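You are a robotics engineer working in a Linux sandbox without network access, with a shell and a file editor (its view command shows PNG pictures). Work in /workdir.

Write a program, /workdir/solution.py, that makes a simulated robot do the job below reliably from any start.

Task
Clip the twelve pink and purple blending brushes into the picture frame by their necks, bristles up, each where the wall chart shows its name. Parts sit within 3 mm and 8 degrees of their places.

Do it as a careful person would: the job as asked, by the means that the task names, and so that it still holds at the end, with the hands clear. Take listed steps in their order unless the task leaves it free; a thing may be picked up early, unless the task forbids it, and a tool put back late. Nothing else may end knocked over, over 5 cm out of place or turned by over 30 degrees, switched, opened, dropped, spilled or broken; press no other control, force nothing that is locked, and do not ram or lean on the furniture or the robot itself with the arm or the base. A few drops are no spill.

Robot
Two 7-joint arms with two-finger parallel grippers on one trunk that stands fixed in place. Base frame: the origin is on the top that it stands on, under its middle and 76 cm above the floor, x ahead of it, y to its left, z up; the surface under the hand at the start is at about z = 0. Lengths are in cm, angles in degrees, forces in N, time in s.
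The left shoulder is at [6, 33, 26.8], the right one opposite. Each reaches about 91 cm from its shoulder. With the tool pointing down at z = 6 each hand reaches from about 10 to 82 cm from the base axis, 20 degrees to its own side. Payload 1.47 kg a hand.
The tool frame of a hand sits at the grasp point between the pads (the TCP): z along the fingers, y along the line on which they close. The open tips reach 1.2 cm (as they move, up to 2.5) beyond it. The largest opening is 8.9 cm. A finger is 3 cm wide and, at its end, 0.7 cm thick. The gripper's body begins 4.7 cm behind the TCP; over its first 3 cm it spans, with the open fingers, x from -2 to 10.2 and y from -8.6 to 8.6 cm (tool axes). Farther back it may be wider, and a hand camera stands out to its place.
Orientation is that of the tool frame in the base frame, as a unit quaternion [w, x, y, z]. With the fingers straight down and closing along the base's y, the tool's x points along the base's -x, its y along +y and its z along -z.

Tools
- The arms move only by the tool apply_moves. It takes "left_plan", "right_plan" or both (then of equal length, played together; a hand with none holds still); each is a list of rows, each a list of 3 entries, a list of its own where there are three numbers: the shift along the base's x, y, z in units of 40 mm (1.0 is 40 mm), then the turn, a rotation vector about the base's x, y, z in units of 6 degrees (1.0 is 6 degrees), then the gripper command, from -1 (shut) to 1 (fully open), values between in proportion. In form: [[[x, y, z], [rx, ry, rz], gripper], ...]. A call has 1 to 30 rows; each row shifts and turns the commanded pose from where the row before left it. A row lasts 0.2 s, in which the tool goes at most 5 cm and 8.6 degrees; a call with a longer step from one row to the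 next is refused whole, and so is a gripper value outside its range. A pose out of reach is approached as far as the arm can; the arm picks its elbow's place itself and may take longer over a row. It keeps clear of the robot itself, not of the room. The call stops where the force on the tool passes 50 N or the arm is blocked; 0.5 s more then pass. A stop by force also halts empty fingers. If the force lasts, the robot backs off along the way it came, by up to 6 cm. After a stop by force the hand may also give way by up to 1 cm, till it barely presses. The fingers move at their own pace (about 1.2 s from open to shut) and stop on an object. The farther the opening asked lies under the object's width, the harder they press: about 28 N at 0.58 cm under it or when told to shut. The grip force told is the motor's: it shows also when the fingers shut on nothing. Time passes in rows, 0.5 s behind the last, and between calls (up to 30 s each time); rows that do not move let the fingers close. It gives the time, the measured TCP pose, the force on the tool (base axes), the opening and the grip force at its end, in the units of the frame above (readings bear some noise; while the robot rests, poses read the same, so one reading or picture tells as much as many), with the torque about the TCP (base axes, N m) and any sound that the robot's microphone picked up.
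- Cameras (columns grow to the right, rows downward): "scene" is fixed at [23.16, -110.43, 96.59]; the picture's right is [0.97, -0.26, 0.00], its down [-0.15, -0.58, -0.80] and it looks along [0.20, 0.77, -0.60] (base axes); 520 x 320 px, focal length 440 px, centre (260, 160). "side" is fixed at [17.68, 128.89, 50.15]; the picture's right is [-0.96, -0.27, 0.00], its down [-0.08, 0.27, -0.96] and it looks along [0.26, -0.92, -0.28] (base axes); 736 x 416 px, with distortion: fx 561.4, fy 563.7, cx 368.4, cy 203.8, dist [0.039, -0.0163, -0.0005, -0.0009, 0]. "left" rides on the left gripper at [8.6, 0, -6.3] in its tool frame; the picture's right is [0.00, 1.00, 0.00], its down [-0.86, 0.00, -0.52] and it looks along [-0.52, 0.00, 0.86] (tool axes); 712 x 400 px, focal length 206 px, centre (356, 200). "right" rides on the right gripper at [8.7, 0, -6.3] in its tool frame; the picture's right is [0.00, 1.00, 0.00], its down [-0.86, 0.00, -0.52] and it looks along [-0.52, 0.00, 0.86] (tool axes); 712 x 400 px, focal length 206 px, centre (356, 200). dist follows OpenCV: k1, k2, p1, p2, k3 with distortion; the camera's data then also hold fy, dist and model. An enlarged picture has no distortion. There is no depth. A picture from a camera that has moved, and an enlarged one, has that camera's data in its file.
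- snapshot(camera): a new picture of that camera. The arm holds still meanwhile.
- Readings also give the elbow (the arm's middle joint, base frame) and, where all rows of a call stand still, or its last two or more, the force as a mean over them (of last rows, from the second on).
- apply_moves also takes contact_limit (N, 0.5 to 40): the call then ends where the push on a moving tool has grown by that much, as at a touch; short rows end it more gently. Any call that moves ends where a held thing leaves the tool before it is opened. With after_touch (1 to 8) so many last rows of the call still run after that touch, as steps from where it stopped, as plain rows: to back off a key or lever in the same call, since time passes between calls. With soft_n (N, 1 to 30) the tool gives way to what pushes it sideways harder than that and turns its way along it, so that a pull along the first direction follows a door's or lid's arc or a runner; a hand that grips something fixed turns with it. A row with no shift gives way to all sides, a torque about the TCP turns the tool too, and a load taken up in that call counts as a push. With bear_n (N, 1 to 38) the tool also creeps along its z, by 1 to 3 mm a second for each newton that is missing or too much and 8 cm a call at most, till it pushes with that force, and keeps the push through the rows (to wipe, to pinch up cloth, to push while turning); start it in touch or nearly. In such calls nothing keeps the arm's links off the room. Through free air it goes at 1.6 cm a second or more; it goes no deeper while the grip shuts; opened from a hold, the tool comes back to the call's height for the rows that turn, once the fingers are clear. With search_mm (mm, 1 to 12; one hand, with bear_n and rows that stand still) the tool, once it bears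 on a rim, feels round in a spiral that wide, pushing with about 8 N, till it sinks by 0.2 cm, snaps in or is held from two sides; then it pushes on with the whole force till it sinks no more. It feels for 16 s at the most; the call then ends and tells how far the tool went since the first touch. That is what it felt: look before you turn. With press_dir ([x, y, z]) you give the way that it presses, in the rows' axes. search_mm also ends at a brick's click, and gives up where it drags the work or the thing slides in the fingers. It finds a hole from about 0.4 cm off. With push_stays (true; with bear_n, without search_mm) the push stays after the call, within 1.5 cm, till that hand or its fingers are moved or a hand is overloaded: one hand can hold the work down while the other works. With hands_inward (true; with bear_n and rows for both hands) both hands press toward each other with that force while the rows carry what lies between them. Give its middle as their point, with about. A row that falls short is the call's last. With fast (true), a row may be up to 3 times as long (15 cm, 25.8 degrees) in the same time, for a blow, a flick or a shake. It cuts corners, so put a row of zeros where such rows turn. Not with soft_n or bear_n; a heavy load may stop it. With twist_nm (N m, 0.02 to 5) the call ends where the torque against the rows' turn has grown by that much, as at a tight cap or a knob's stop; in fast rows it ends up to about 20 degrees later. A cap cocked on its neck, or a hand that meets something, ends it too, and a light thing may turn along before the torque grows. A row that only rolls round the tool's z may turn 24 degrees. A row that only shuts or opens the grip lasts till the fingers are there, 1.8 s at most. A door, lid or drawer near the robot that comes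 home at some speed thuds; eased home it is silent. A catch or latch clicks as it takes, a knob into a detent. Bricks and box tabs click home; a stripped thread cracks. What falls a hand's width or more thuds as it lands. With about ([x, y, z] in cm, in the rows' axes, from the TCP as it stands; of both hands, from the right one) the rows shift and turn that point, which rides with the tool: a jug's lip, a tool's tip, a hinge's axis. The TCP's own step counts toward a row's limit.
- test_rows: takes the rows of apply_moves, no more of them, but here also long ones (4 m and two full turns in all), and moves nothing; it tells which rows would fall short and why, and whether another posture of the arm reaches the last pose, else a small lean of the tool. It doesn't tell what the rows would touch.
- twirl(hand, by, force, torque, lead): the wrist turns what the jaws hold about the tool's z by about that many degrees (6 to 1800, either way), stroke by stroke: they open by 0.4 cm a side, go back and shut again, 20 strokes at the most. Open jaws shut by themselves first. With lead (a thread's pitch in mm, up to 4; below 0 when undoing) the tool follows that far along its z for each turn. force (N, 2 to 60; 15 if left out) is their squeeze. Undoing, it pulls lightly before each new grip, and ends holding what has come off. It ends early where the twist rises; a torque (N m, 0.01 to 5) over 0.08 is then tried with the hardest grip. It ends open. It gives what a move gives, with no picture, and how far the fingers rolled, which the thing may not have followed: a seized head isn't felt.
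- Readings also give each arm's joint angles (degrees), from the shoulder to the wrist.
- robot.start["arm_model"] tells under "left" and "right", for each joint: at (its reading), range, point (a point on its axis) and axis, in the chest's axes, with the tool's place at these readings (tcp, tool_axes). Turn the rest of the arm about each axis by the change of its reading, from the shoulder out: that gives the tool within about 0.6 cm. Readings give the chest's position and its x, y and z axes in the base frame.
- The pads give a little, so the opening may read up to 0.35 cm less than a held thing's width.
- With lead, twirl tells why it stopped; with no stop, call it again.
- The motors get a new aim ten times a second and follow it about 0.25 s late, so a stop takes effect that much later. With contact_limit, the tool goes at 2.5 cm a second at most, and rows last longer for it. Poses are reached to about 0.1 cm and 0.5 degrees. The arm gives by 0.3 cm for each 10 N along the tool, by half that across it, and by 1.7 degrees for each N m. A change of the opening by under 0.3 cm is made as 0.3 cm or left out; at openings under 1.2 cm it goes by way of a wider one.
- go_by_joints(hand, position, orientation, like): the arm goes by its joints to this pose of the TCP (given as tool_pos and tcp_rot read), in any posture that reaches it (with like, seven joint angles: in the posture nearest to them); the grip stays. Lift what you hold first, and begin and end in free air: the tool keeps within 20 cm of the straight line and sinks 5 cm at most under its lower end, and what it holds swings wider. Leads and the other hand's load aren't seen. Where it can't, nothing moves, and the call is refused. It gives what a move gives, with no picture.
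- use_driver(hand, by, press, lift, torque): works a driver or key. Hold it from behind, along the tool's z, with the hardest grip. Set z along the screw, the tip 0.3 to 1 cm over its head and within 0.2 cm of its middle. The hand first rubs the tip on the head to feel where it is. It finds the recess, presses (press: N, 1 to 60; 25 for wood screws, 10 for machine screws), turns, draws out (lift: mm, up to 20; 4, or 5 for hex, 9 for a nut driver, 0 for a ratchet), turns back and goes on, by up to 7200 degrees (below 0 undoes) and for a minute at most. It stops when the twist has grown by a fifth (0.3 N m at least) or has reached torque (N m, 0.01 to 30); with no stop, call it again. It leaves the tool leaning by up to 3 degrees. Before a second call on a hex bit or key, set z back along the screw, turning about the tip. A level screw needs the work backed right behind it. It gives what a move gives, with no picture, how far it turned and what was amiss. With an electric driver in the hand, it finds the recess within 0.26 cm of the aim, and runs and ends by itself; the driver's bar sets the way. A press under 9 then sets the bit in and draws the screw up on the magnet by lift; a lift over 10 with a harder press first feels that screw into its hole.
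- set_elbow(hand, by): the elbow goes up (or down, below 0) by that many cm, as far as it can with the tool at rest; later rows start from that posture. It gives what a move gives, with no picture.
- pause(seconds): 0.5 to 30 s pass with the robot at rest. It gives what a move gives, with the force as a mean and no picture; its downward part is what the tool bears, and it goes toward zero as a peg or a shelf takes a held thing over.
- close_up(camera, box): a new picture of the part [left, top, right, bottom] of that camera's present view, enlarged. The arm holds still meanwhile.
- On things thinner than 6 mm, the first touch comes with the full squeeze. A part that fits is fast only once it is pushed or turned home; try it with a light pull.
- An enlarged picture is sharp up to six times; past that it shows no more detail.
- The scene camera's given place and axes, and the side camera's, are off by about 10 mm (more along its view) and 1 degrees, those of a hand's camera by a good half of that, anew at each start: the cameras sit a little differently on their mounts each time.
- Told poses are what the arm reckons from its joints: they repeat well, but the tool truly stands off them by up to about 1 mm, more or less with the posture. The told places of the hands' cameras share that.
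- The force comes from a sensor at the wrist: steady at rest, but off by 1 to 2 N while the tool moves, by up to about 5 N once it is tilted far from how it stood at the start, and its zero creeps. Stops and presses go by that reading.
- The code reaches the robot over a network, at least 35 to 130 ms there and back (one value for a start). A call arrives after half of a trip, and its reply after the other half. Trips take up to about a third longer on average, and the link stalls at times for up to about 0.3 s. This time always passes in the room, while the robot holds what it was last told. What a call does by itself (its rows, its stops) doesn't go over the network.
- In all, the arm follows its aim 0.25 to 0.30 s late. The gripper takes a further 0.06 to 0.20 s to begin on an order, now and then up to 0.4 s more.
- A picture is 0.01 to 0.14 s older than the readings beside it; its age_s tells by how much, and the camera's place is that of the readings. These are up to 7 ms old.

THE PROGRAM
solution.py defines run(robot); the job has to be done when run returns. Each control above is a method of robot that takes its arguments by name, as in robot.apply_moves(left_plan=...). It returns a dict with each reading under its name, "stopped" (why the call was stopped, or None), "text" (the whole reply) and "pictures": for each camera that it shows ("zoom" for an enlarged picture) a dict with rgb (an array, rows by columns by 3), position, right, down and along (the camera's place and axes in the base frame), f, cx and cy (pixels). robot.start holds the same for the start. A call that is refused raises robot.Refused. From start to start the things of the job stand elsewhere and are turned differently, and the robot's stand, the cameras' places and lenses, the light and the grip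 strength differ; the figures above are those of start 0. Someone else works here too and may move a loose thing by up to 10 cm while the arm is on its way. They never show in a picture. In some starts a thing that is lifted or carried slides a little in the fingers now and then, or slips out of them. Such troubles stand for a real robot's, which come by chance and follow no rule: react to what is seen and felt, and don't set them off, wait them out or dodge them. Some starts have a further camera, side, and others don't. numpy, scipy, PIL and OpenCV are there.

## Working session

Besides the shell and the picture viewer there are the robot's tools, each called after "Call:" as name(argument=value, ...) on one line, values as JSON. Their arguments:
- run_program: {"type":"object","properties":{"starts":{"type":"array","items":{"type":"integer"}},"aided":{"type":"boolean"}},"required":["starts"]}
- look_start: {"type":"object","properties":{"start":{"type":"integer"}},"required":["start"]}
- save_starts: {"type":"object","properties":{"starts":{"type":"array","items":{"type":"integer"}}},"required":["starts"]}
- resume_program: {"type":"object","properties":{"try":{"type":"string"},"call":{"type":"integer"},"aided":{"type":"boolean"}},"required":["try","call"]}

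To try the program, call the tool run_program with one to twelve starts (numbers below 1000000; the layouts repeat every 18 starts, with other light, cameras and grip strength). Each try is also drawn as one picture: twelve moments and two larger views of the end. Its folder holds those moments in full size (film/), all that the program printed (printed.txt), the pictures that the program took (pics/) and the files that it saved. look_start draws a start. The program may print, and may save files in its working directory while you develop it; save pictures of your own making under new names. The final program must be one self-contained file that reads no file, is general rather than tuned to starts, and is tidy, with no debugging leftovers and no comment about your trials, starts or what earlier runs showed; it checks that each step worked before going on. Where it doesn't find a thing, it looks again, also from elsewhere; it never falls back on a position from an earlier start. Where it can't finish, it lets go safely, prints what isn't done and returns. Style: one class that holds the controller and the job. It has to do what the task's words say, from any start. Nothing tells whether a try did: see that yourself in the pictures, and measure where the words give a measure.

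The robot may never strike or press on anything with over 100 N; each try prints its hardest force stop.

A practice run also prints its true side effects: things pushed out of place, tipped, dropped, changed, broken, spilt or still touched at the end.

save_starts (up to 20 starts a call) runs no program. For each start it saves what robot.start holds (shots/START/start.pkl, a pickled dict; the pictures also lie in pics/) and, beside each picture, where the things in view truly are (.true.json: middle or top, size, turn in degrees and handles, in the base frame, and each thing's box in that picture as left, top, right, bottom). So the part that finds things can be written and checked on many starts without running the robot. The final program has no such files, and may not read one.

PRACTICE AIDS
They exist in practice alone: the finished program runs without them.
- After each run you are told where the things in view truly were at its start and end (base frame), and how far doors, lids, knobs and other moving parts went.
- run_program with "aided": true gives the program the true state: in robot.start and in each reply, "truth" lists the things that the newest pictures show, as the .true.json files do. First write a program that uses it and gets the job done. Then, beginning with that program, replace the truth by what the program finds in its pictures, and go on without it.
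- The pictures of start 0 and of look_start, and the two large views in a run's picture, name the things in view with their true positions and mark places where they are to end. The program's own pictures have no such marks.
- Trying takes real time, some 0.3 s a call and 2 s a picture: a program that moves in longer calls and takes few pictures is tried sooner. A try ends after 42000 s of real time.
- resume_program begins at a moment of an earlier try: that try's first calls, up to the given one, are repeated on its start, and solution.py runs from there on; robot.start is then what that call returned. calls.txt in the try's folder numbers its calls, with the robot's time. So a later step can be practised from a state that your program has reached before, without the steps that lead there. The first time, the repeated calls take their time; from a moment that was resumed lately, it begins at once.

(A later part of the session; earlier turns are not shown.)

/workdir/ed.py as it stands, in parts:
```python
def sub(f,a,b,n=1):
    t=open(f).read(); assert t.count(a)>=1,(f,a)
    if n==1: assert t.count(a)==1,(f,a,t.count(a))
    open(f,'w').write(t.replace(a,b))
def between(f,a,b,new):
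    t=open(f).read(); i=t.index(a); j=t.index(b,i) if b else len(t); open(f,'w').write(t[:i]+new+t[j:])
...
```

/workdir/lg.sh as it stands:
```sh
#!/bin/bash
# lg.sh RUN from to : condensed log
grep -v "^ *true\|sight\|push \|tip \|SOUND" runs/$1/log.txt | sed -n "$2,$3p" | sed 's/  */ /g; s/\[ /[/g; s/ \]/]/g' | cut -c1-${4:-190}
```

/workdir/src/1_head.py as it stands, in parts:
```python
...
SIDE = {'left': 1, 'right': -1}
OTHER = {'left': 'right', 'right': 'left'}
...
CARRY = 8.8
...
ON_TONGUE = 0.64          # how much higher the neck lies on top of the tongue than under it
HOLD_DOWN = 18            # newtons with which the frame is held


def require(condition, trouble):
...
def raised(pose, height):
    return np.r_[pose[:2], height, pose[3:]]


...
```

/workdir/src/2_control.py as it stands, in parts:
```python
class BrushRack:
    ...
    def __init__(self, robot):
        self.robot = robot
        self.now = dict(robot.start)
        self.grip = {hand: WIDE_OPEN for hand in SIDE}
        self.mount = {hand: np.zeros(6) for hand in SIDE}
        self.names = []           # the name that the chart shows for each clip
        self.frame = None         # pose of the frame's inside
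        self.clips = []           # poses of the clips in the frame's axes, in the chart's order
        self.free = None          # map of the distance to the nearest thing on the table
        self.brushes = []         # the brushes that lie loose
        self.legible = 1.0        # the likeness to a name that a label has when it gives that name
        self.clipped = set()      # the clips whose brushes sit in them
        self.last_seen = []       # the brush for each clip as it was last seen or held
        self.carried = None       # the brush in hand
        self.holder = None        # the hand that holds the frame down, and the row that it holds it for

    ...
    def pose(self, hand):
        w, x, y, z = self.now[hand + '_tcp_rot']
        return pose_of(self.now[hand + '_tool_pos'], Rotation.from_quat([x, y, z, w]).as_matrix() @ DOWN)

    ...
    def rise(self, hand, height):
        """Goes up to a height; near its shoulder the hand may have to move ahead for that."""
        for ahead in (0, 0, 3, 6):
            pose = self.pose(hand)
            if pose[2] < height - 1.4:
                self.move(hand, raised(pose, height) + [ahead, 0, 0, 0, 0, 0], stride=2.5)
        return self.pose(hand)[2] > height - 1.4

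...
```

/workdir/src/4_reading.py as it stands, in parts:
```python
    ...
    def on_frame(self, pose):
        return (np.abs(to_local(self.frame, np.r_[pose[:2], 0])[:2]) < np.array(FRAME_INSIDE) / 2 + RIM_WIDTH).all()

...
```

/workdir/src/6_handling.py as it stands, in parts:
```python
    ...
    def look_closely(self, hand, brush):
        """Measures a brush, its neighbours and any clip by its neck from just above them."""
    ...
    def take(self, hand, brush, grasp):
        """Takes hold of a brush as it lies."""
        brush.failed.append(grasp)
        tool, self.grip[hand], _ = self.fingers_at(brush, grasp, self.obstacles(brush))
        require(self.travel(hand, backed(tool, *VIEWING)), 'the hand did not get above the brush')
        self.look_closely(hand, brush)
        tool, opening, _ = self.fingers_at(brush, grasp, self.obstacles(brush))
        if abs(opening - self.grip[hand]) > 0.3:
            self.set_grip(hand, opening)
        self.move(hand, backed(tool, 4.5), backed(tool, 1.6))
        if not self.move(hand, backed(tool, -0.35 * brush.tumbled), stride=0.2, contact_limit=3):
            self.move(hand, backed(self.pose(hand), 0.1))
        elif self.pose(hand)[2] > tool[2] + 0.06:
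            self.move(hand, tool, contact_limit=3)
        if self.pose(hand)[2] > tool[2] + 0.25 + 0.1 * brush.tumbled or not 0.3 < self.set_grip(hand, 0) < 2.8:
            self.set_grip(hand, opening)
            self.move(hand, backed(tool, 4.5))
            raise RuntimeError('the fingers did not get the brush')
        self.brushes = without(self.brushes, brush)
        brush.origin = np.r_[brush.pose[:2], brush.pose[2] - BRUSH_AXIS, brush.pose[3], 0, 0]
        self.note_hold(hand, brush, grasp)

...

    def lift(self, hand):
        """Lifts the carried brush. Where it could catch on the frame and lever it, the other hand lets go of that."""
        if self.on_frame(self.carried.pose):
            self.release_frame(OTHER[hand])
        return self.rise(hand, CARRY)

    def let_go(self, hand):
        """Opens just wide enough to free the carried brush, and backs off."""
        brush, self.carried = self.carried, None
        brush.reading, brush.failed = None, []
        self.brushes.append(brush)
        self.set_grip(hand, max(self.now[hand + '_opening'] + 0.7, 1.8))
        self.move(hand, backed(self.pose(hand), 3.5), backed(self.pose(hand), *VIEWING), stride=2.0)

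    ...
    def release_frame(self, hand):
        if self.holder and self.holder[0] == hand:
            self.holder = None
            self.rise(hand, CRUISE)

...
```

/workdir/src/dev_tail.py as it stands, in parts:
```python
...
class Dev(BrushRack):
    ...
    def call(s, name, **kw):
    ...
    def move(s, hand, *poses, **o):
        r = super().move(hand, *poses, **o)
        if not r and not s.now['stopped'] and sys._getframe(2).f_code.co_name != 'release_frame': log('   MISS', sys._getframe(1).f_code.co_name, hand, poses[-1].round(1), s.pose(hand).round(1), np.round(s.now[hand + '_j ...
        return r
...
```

Call:
resume_program(try="028_start131", call=218, aided=true)

```text
start 131: the program crashed; ended at 290 s after 6 calls; force stops 0; side effects: brush lavender is still touched; picture: runs/029_start131/film.png
truly, at the start (base frame, cm): blending brush middle [37.4, 25.5, 1.2], turned -1.0 degrees; blending brush middle [37.8, 21.9, 1.2], turned 8.0 degrees; blending brush middle [36.6, 17.6, 1.2], turned -11.0 degrees; blending brush middle [32.5, -27.9, 1.2], turned 9.0 degrees; blending brush middle [33.7, -31.0, 1.2], turned -5.0 degrees; blending brush middle [32.8, -34.4, 1.2], turned -1.0 degrees; blending brush middle [20.3, 24.0, 1.2], turned -107.0 degrees; blending brush middle [18.6, -38.2, 1.2], turned -63.0 degrees; blending brush middle [32.9, -37.3, 1.2], turned 0.0 degrees; blending brush middle [32.9, -40.3, 1.2], turned 5.0 degrees; blending brush middle [40.3, -47.4, 1.2], turned 5.0 degrees; blending brush middle [32.2, -42.9, 1.2], turned 4.0 degrees; first lower clip tongue middle [40.4, 3.4, 1.6], turned to -0.0 degrees (shut 0.0, open 28.0); second lower clip tongue middle [40.5, -0.5, 1.6], turned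 to -0.0 degrees (shut 0.0, open 28.0); first upper clip tongue middle [55.7, 4.4, 1.6], turned to -0.0 degrees (shut 0.0, open 28.0); second upper clip tongue middle [55.7, -0.1, 1.6], turned to -0.0 degrees (shut 0.0, open 28.0)
truly, at the end (base frame, cm): blending brush middle [37.4, 25.5, 1.2], turned -1.0 degrees; blending brush middle [37.8, 21.9, 1.2], turned 8.0 degrees; blending brush middle [36.6, 17.6, 1.2], turned -11.0 degrees; blending brush middle [32.4, -28.0, 1.2], turned 7.0 degrees; blending brush middle [52.9, -13.9, 2.1], turned 1.0 degrees; blending brush middle [52.5, -17.9, 2.2], turned -1.0 degrees; blending brush middle [20.3, 24.0, 1.2], turned -107.0 degrees; blending brush middle [18.6, -38.2, 1.2], turned -63.0 degrees; blending brush middle [32.9, -37.4, 1.2], turned 0.0 degrees; blending brush middle [32.9, -40.3, 1.2], turned 5.0 degrees; blending brush middle [37.7, -13.4, 2.1], turned 0.0 degrees; blending brush middle [32.2, -42.9, 1.2], turned 4.0 degrees; sixth upper clip tongue middle [55.8, -17.7, 1.7], turned to 10.6 degrees (shut 0.0, open 28.0); fifth upper clip tongue middle [56.0, -14.2, 1.6], turned to -0.0 degrees (shut 0.0, open 28.0); fourth upper clip tongue middle [56.0, -10.7, 1.6], turned to -0.0 degrees (shut 0.0, open 28.0); first upper clip tongue middle [56.2, 2.8, 1.6], turned to -0.0 degrees (shut 0.0, open 28.0)
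truly, parts that move: first lower clip tongue turns from 0 (shut) to 28 (open) degrees: -0 at the start, -0 to -0 on the way, -0 at the end; second lower clip tongue turns from 0 (shut) to 28 (open) degrees: -0 at the start, -0 to -0 on the way, -0 at the end; first upper clip tongue turns from 0 (shut) to 28 (open) degrees: -0 at the start, -0 to -0 on the way, -0 at the end; second upper clip tongue turns from 0 (shut) to 28 (open) degrees: -0 at the start, -0 to -0 on the way, -0 at the end; sixth lower clip tongue turns from 0 (shut) to 28 (open) degrees: -0 at the start, -0 to -0 on the way, -0 at the end; fifth lower clip tongue turns from 0 (shut) to 28 (open) degrees: -0 at the start, -0 to -0 on the way, -0 at the end; loose clip tongue turns from 0 (shut) to 28 (open) degrees: -0 at the start, -0 to -0 on the way, -0 at the end; fourth upper clip tongue turns from 0 (shut) to 28 (open) degrees: -0 at the start, -0 to -0 on the way, -0 at the end
[58.26, -17.31, 8.9] [0.5, -0.7, -5.2] [0.13, -0.1, -0.03] 2.36
[1.1, -0.8, -4.4] [0.12, -0.04, -0.01]
[58.29, -17.28, 7.72] [0.6, -0.8, -4.7] [0.13, -0.08, 0.03] 2.36
[58.27, -17.29, 6.51] [0.1, -1.0, -4.6] [0.2, -0.02, -0.05] 2.36
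[58.28, -17.23, 5.31] [1.2, -1.0, -4.1] [0.17, 0.08, 0.0] 2.36
[58.39, -17.19, 4.63] [-1.2, -1.0, 4.5] [0.05, 0.2, 0.0] 2.33
probe only
```

```bash
cd /workdir; cat > t28.py <<'E'
import re,glob,numpy as np
for f in sorted(glob.glob('runs/02*/log.txt'))+sorted(glob.glob('runs/01[5-9]*/log.txt')):
    z=[]
    for l in open(f):
        m=re.match(r'\s*sight \[(.*?)\].* F \[(.*?)\]',l)
        if m:
            e=[float(x) for x in m.group(1).split()]
            if e[2]>2.5: z.append(float(m.group(2).split(',')[2]))
    if z: print(f,len(z),min(z),max(z))
E
python t28.py
```

```text
runs/021_start101/log.txt 18 -1.3 0.8
runs/021_start90/log.txt 9 -2.7 1.1
runs/021_start93/log.txt 11 -0.6 0.2
runs/021_start95/log.txt 11 -0.7 -0.2
runs/023_start127/log.txt 12 -0.6 0.6
runs/023_start131/log.txt 12 -0.3 1.4
runs/023_start134/log.txt 12 -0.5 0.2
runs/023_start137/log.txt 12 -0.6 0.7
runs/024_start131/log.txt 5 0.2 1.6
runs/024_start137/log.txt 6 -0.7 0.0
runs/025_start131/log.txt 7 0.1 1.5
runs/025_start137/log.txt 6 -0.6 0.0
runs/028_start131/log.txt 3 0.0 0.7
runs/028_start137/log.txt 12 -0.5 0.4
runs/017_start38/log.txt 1 0.2 0.2
runs/018_start38/log.txt 3 -0.1 0.3
runs/018_start39/log.txt 2 -0.2 -0.2
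runs/019_start20/log.txt 7 -1.2 0.2
runs/019_start54/log.txt 5 0.0 0.5
runs/019_start55/log.txt 12 -0.7 0.5
runs/019_start56/log.txt 8 -0.4 0.0
runs/019_start57/log.txt 16 -0.3 1.1
runs/019_start58/log.txt 12 -0.2 0.2
runs/019_start59/log.txt 7 -0.4 -0.1
runs/019_start65/log.txt 3 0.2 0.2
```

```bash
cd /workdir; cat ed.py; cat > tmp/e1.py <<'E'
import sys; sys.path.insert(0,'/workdir')
from ed import *
between(K, "    def lift(self, hand):", "    def let_go(self, hand):", '''    def lift(self, hand):
        """Lifts the carried brush. If the weight shows that the frame comes with it, sets it back and lets go."""
        start = self.pose(hand)
        if self.on_frame(self.carried.pose) and start[2] < CARRY - 2:
            self.release_frame(OTHER[hand])       # a caught brush would lever the frame against that hand
            self.move(hand, raised(start, start[2] + 2), stride=0.7)
            if self.unloaded[hand] - self.call('pause', seconds=0.5)[hand + '_force'][2] > CAUGHT:
                self.move(hand, start, stride=0.3, contact_limit=8)
                self.let_go(hand)
                raise RuntimeError('the brush is caught on the frame')
        return self.rise(hand, CARRY)

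''')
sub(K, """        self.look_closely(hand, brush)
        tool, opening""", """        self.look_closely(hand, brush)
        self.unloaded[hand] = self.now[hand + '_force'][2]
        tool, opening""")
sub(H, "HOLD_DOWN = 18            # newtons with which the frame is held\n", "HOLD_DOWN = 18            # newtons with which the frame is held\nCAUGHT = 2.2              # newtons of weight that are more than a brush and less than a side of the frame\n")
sub(C, "        self.names = [] ", "        self.unloaded = {hand: 0.0 for hand in SIDE}      # the upward force that each hand reads when empty\n        self.names = [] ")
E
python tmp/e1.py; grep -n "def lift" -A16 src/6_handling.py; python build.py
```

```text
def sub(f,a,b,n=1):
    t=open(f).read(); assert t.count(a)>=1,(f,a)
    if n==1: assert t.count(a)==1,(f,a,t.count(a))
    open(f,'w').write(t.replace(a,b))
def between(f,a,b,new):
    t=open(f).read(); i=t.index(a); j=t.index(b,i) if b else len(t); open(f,'w').write(t[:i]+new+t[j:])
H,C,V,R,J,K='src/1_head.py','src/2_control.py','src/3_vision.py','src/4_reading.py','src/5_job.py','src/6_handling.py'
102:    def lift(self, hand):
103-        """Lifts the carried brush. If the weight shows that the frame comes with it, sets it back and lets go."""
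104-        start = self.pose(hand)
105-        if self.on_frame(self.carried.pose) and start[2] < CARRY - 2:
106-            self.release_frame(OTHER[hand])       # a caught brush would lever the frame against that hand
107-            self.move(hand, raised(start, start[2] + 2), stride=0.7)
108-            if self.unloaded[hand] - self.call('pause', seconds=0.5)[hand + '_force'][2] > CAUGHT:
109-                self.move(hand, start, stride=0.3, contact_limit=8)
110-                self.let_go(hand)
111-                raise RuntimeError('the brush is caught on the frame')
112-        return self.rise(hand, CARRY)
113-
114-    def let_go(self, hand):
115-        """Opens just wide enough to free the carried brush, and backs off."""
116-        brush, self.carried = self.carried, None
117-        brush.reading, brush.failed = None, []
118-        self.brushes.append(brush)
1692 lines
missing: set()
undefined __class__ g
```

Call:
run_program(starts=[144,145,146,147], aided=true)

```text
start 144: the program ran to its end; ended at 844 s after 720 calls; force stops 0; side effects: none; picture: runs/030_start144/film.png
truly, at the start (base frame, cm): blending brush middle [37.4, 35.5, 1.2], turned -1.0 degrees; blending brush middle [37.8, 31.9, 1.2], turned 8.0 degrees; blending brush middle [36.6, 27.6, 1.2], turned -11.0 degrees; blending brush middle [32.5, -17.9, 1.2], turned 9.0 degrees; blending brush middle [33.7, -21.0, 1.2], turned -5.0 degrees; blending brush middle [32.8, -24.4, 1.2], turned -1.0 degrees; blending brush middle [20.8, 33.1, 1.2], turned -66.0 degrees; blending brush middle [19.6, -24.1, 1.2], turned -77.0 degrees; blending brush middle [32.6, -27.3, 1.2], turned 1.0 degrees; blending brush middle [32.9, -30.3, 1.2], turned 5.0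 degrees; blending brush middle [37.8, -38.5, 1.2], turned 14.0 degrees; blending brush middle [32.2, -32.9, 1.2], turned 4.0 degrees; backing paper middle [50.7, 33.4, 0.1], its own corners [[49.6, 34.3, 0.3], [49.5, 32.7, 0.3], [51.9, 32.5, 0.1], [52.0, 34.0, 0.1]], 100% lying open; first upper clip tongue middle [55.8, 14.4, 1.6], turned to -0.0 degrees (shut 0.0, open 28.0); first lower clip tongue middle [40.4, 13.4, 1.6], turned to -0.0 degrees (shut 0.0, open 28.0); backing paper middle [54.3, 31.8, 0.1], its own corners [[53.9, 33.1, 0.1], [52.9, 31.9, 0.1], [54.8, 30.4, 0.1], [55.8, 31.6, 0.1]], 100% lying open
truly, at the end (base frame, cm): blending brush middle [52.7, 14.4, 2.1], turned 2.0 degrees; blending brush middle [52.7, 9.9, 2.1], turned 1.0 degrees; blending brush middle [52.8, 5.6, 2.1], turned 1.0 degrees; blending brush middle [52.7, 0.9, 2.1], turned -2.0 degrees; blending brush middle [52.8, -2.5, 2.1], turned 0.0 degrees; blending brush middle [52.6, -6.3, 2.1], turned -1.0 degrees; blending brush middle [37.3, 13.5, 2.1], turned 0.0 degrees; blending brush middle [37.4, 9.5, 2.1], turned -1.0 degrees; blending brush middle [37.4, 5.6, 2.1], turned 0.0 degrees; blending brush middle [37.6, 1.7, 2.1], turned 1.0 degrees; blending brush middle [37.6, -2.2, 2.1], turned 2.0 degrees; blending brush middle [37.2, -5.7, 2.1], turned -1.0 degrees; label strip middle [31.2, -45.6, 0.1], its own corners [[29.1, -42.5, 0.1], [32.5, -49.1, 0.1], [33.3, -48.7, 0.1], [29.9, -42.1, 0.1]], 100% lying open; label strip middle [35.8, -48.6, 0.1], its own corners [[36.3, -45.3, 0.3], [34.5, -51.6, 0.3], [35.3, -51.9, 0.3], [37.1, -45.6, 0.3]], 100% lying open; blank card middle [30.0, 51.5, 0.0], turned -86.0 degrees; label strip middle [28.0, -46.3, 0.0], its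 own corners [[26.6, -42.8, 0.1], [28.5, -50.1, 0.1], [29.3, -49.8, 0.1], [27.5, -42.6, 0.1]], 100% lying open
truly, parts that move: first upper clip tongue turns from 0 (shut) to 28 (open) degrees: -0 at the start, -0 to -0 on the way, -0 at the end; first lower clip tongue turns from 0 (shut) to 28 (open) degrees: -0 at the start, -0 to 0.5 on the way, -0 at the end; fourth lower clip tongue turns from 0 (shut) to 28 (open) degrees: -0 at the start, -0 to -0 on the way, -0 at the end; loose clip tongue turns from 0 (shut) to 28 (open) degrees: -0 at the start, -0 to -0 on the way, -0 at the end; loose clip tongue turns from 0 (shut) to 28 (open) degrees: -0 at the start, -0 to -0 on the way, -0 at the end; loose clip tongue turns from 0 (shut) to 28 (open) degrees: -0 at the start, -0 to -0 on the way, -0 at the end; fifth lower clip tongue turns from 0 (shut) to 28 (open) degrees: -0 at the start, -0 to 8 on the way, -0 at the end; third upper clip tongue turns from 0 (shut) to 28 (open) degrees: -0 at the start, -0 to -0 on the way, -0 at the end
Clip 5: the brush is no longer where it was.
Clip 5: the brush is no longer where it was.
All twelve brushes are clipped in.
real 2509 clock 844.0 views 176 calls 524

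start 145: the program ran to its end; ended at 841 s after 681 calls; force stops 0; side effects: none; picture: runs/030_start145/film.png
truly, at the start (base frame, cm): blending brush middle [37.4, 45.5, 1.2], turned -1.0 degrees; blending brush middle [37.8, 41.9, 1.2], turned 8.0 degrees; blending brush middle [37.5, 37.7, 1.2], turned -10.0 degrees; blending brush middle [32.5, -7.9, 1.2], turned 9.0 degrees; blending brush middle [33.7, -11.0, 1.2], turned -5.0 degrees; blending brush middle [32.8, -14.4, 1.2], turned -1.0 degrees; blending brush middle [21.8, 43.6, 1.2], turned -107.0 degrees; blending brush middle [20.3, -15.3, 1.2], turned -86.0 degrees; blending brush middle [32.6, -17.3, 1.2], turned 1.0 degrees; blending brush middle [32.9, -20.3, 1.2], turned 5.0 degrees; blending brush middle [31.5, -28.0, 1.2], turned 8.0 degrees; blending brush middle [32.2, -22.9, 1.2], turned 4.0 degrees; sixth lower clip tongue middle [40.4, 4.3, 1.6], turned to -0.0 degrees (shut 0.0, open 28.0); sixth upper clip tongue middle [55.7, 3.7, 1.6], turned to -0.0 degrees (shut 0.0, open 28.0); loose clip tongue middle [45.7, -15.5, 0.7], turned to -0.0 degrees (shut 0.0, open 28.0); fifth lower clip tongue middle [40.7, 7.9, 1.6], turned to -0.0 degrees (shut 0.0, open 28.0)
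truly, at the end (base frame, cm): blending brush middle [52.8, 24.4, 2.1], turned 2.0 degrees; blending brush middle [52.8, 20.1, 2.1], turned 0.0 degrees; blending brush middle [52.9, 15.7, 2.1], turned 0.0 degrees; blending brush middle [52.8, 11.1, 2.1], turned -1.0 degrees; blending brush middle [52.8, 7.6, 2.1], turned 0.0 degrees; blending brush middle [52.7, 4.0, 2.1], turned -1.0 degrees; blending brush middle [37.4, 23.6, 2.1], turned 0.0 degrees; blending brush middle [37.5, 19.7, 2.1], turned -2.0 degrees; blending brush middle [37.5, 15.8, 2.1], turned 0.0 degrees; blending brush middle [37.7, 11.9, 2.1], turned 1.0 degrees; blending brush middle [37.6, 8.0, 2.1], turned 2.0 degrees; blending brush middle [37.4, 4.3, 2.1], turned 0.0 degrees; next key middle [38.3, -52.8, 4.2], slid to -0.0 (shut 0.0, open 0.3); print key middle [38.3, -56.5, 4.2], slid to -0.0 (shut 0.0, open 0.3); blending brush middle [37.1, 49.2, 1.2], turned -1.0 degrees; loose clip tongue middle [25.7, -46.7, 1.1], turned to -0.0 degrees (shut 0.0, open 28.0)
truly, parts that move: sixth lower clip tongue turns from 0 (shut) to 28 (open) degrees: -0 at the start, -0 to 0.2 on the way, 0.2 at the end; sixth upper clip tongue turns from 0 (shut) to 28 (open) degrees: -0 at the start, -0 to -0 on the way, -0 at the end; loose clip tongue turns from 0 (shut) to 28 (open) degrees: -0 at the start, -0 to -0 on the way, -0 at the end; fifth lower clip tongue turns from 0 (shut) to 28 (open) degrees: -0 at the start, -0 to -0 on the way, -0 at the end; fifth upper clip tongue turns from 0 (shut) to 28 (open) degrees: -0 at the start, -0 to -0 on the way, -0 at the end; first lower clip tongue turns from 0 (shut) to 28 (open) degrees: -0 at the start, -0 to -0 on the way, -0 at the end; second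 lower clip tongue turns from 0 (shut) to 28 (open) degrees: -0 at the start, -0 to -0 on the way, -0 at the end; third lower clip tongue turns from 0 (shut) to 28 (open) degrees: -0 at the start, -0 to -0 on the way, -0 at the end
Clip 7: the brush slipped out of the fingers.
Clip 7: the brush does not sit as it should.
All twelve brushes are clipped in.
real 2262 clock 840.5 views 168 calls 528

start 146: the program ran to its end; ended at 780 s after 647 calls; force stops 0; side effects: none; picture: runs/030_start146/film.png
truly, at the start (base frame, cm): blending brush middle [37.4, 35.5, 1.2], turned -1.0 degrees; blending brush middle [37.8, 31.9, 1.2], turned 8.0 degrees; blending brush middle [36.8, 27.4, 1.2], turned -9.0 degrees; blending brush middle [32.5, -17.9, 1.2], turned 9.0 degrees; blending brush middle [33.7, -21.0, 1.2], turned -5.0 degrees; blending brush middle [32.8, -24.4, 1.2], turned -1.0 degrees; blending brush middle [21.1, 36.4, 1.2], turned -42.0 degrees; blending brush middle [18.5, -24.8, 1.2], turned -82.0 degrees; blending brush middle [32.6, -27.3, 1.2], turned 1.0 degrees; blending brush middle [32.9, -30.3, 1.2], turned 5.0 degrees; blending brush middle [39.8, -38.0, 1.2], turned 7.0 degrees; blending brush middle [32.2, -32.9, 1.2], turned 4.0 degrees; blending brush middle [37.1, 39.2, 1.2], turned -1.0 degrees; backing paper middle [50.7, 33.4, 0.1], its own corners [[49.6, 34.3, 0.3], [49.5, 32.7, 0.3], [51.9, 32.5, 0.1], [52.0, 34.0, 0.1]], 100% lying open; first lower clip tongue middle [40.4, 13.4, 1.6], turned to -0.0 degrees (shut 0.0, open 28.0); backing paper middle [50.9, 35.9, 0.1], its own corners [[50.2, 37.1, 0.2], [49.4, 35.8, 0.2], [51.5, 34.6, 0.2], [52.3, 35.9, 0.2]], 100% lying open
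truly, at the end (base frame, cm): blending brush middle [52.7, 14.6, 2.1], turned 2.0 degrees; blending brush middle [52.8, 10.2, 2.1], turned 1.0 degrees; blending brush middle [52.9, 5.7, 2.1], turned 0.0 degrees; blending brush middle [52.8, 1.2, 2.1], turned -1.0 degrees; blending brush middle [52.9, -2.3, 2.1], turned 0.0 degrees; blending brush middle [52.7, -6.0, 2.1], turned 0.0 degrees; blending brush middle [37.5, 13.7, 2.1], turned 1.0 degrees; blending brush middle [37.5, 9.7, 2.1], turned -1.0 degrees; blending brush middle [37.5, 5.8, 2.1], turned 0.0 degrees; blending brush middle [37.6, 2.1, 2.1], turned 1.0 degrees; blending brush middle [37.8, -1.9, 2.1], turned 1.0 degrees; blending brush middle [37.4, -5.4, 2.1], turned -1.0 degrees; label strip middle [31.2, -45.6, 0.1], its own corners [[29.1, -42.5, 0.1], [32.5, -49.1, 0.1], [33.3, -48.7, 0.1], [29.9, -42.1, 0.1]], 100% lying open; label strip middle [35.8, -48.6, 0.1], its own corners [[36.3, -45.3, 0.3], [34.5, -51.6, 0.3], [35.3, -51.9, 0.3], [37.1, -45.6, 0.3]], 100% lying open; label strip middle [28.0, -46.3, 0.0], its own corners [[26.6, -42.8, 0.1], [28.5, -50.1, 0.1], [29.3, -49.8, 0.1], [27.5, -42.6, 0.1]], 100% lying open; blank card middle [30.0, 51.5, 0.0], turned -86.0 degrees
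truly, parts that move: first lower clip tongue turns from 0 (shut) to 28 (open) degrees: -0 at the start, -0 to 9.8 on the way, -0 at the end; fourth lower clip tongue turns from 0 (shut) to 28 (open) degrees: -0 at the start, -0 to 8.7 on the way, -0 at the end; loose clip tongue turns from 0 (shut) to 28 (open) degrees: -0 at the start, -0 to -0 on the way, -0 at the end; loose clip tongue turns from 0 (shut) to 28 (open) degrees: -0 at the start, -0 to -0 on the way, -0 at the end; loose clip tongue turns from 0 (shut) to 28 (open) degrees: -0 at the start, -0 to -0 on the way, -0 at the end; fifth lower clip tongue turns from 0 (shut) to 28 (open) degrees: -0 at the start, -0 to -0 on the way, -0 at the end; third upper clip tongue turns from 0 (shut) to 28 (open) degrees: -0 at the start, -0 to -0 on the way, -0 at the end; second upper clip tongue turns from 0 (shut) to 28 (open) degrees: -0 at the start, -0 to -0 on the way, -0 at the end
Clip 6: the brush is no longer where it was.
All twelve brushes are clipped in.
real 2399 clock 779.6 views 166 calls 485

start 147: the program ran to its end; ended at 824 s after 687 calls; force stops 0; side effects: none; picture: runs/030_start147/film.png
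truly, at the start (base frame, cm): blending brush middle [37.4, 40.5, 1.2], turned -1.0 degrees; blending brush middle [37.8, 36.9, 1.2], turned 8.0 degrees; blending brush middle [36.6, 32.6, 1.2], turned -11.0 degrees; blending brush middle [32.5, -12.9, 1.2], turned 9.0 degrees; blending brush middle [33.7, -16.0, 1.2], turned -5.0 degrees; blending brush middle [32.8, -19.4, 1.2], turned -1.0 degrees; blending brush middle [19.5, 39.7, 1.2], turned -109.0 degrees; blending brush middle [19.5, -19.3, 1.2], turned 74.0 degrees; blending brush middle [32.6, -22.3, 1.2], turned 1.0 degrees; blending brush middle [32.9, -25.3, 1.2], turned 5.0 degrees; blending brush middle [41.2, -33.6, 1.2], turned 33.0 degrees; blending brush middle [32.2, -27.9, 1.2], turned 4.0 degrees; blending brush middle [37.1, 44.2, 1.2], turned -1.0 degrees; backing paper middle [50.7, 38.4, 0.1], its own corners [[49.6, 39.3, 0.3], [49.5, 37.7, 0.3], [51.9, 37.5, 0.1], [52.0, 39.0, 0.1]], 100% lying open; backing paper middle [50.9, 40.9, 0.1], its own corners [[50.2, 42.1, 0.2], [49.4, 40.8, 0.2], [51.5, 39.6, 0.2], [52.3, 40.9, 0.2]], 100% lying open; sixth lower clip tongue middle [40.4, -0.7, 1.6], turned to -0.0 degrees (shut 0.0, open 28.0)
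truly, at the end (base frame, cm): blending brush middle [52.6, 19.4, 2.1], turned 2.0 degrees; blending brush middle [52.8, 15.1, 2.1], turned 1.0 degrees; blending brush middle [52.8, 10.7, 2.1], turned 0.0 degrees; blending brush middle [52.7, 6.0, 2.1], turned 0.0 degrees; blending brush middle [52.8, 2.5, 2.1], turned 0.0 degrees; blending brush middle [52.6, -1.1, 2.1], turned -1.0 degrees; blending brush middle [37.2, 18.5, 2.1], turned 0.0 degrees; blending brush middle [37.4, 14.6, 2.1], turned -1.0 degrees; blending brush middle [37.4, 10.6, 2.1], turned 1.0 degrees; blending brush middle [37.5, 6.6, 2.1], turned 0.0 degrees; blending brush middle [37.6, 2.9, 2.1], turned 2.0 degrees; blending brush middle [37.3, -0.6, 2.1], turned -1.0 degrees; next key middle [38.3, -57.8, 4.2], slid to -0.0 (shut 0.0, open 0.3); blending brush middle [37.1, 44.2, 1.2], turned -1.0 degrees; label strip middle [35.8, -43.6, 0.1], its own corners [[36.3, -40.3, 0.3], [34.5, -46.6, 0.3], [35.3, -46.9, 0.3], [37.1, -40.6, 0.3]], 100% lying open; loose clip tongue middle [25.7, -51.7, 1.1], turned to -0.0 degrees (shut 0.0, open 28.0)
truly, parts that move: sixth lower clip tongue turns from 0 (shut) to 28 (open) degrees: -0 at the start, -0 to -0 on the way, -0 at the end; fifth lower clip tongue turns from 0 (shut) to 28 (open) degrees: -0 at the start, -0 to -0 on the way, -0 at the end; fifth upper clip tongue turns from 0 (shut) to 28 (open) degrees: -0 at the start, -0 to -0 on the way, -0 at the end; loose clip tongue turns from 0 (shut) to 28 (open) degrees: -0 at the start, -0 to -0 on the way, -0 at the end; loose clip tongue turns from 0 (shut) to 28 (open) degrees: -0 at the start, -0 to -0 on the way, -0 at the end; loose clip tongue turns from 0 (shut) to 28 (open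) degrees: -0 at the start, -0 to -0 on the way, -0 at the end; first lower clip tongue turns from 0 (shut) to 28 (open) degrees: -0 at the start, -0 to 5.4 on the way, -0 at the end; loose clip tongue turns from 0 (shut) to 28 (open) degrees: -0 at the start, -0 to -0 on the way, -0 at the end
Clip 8: the brush is no longer where it was.
Clip 8: the neck does not go under the tongue.
All twelve brushes are clipped in.
real 2443 clock 823.5 views 173 calls 524
```

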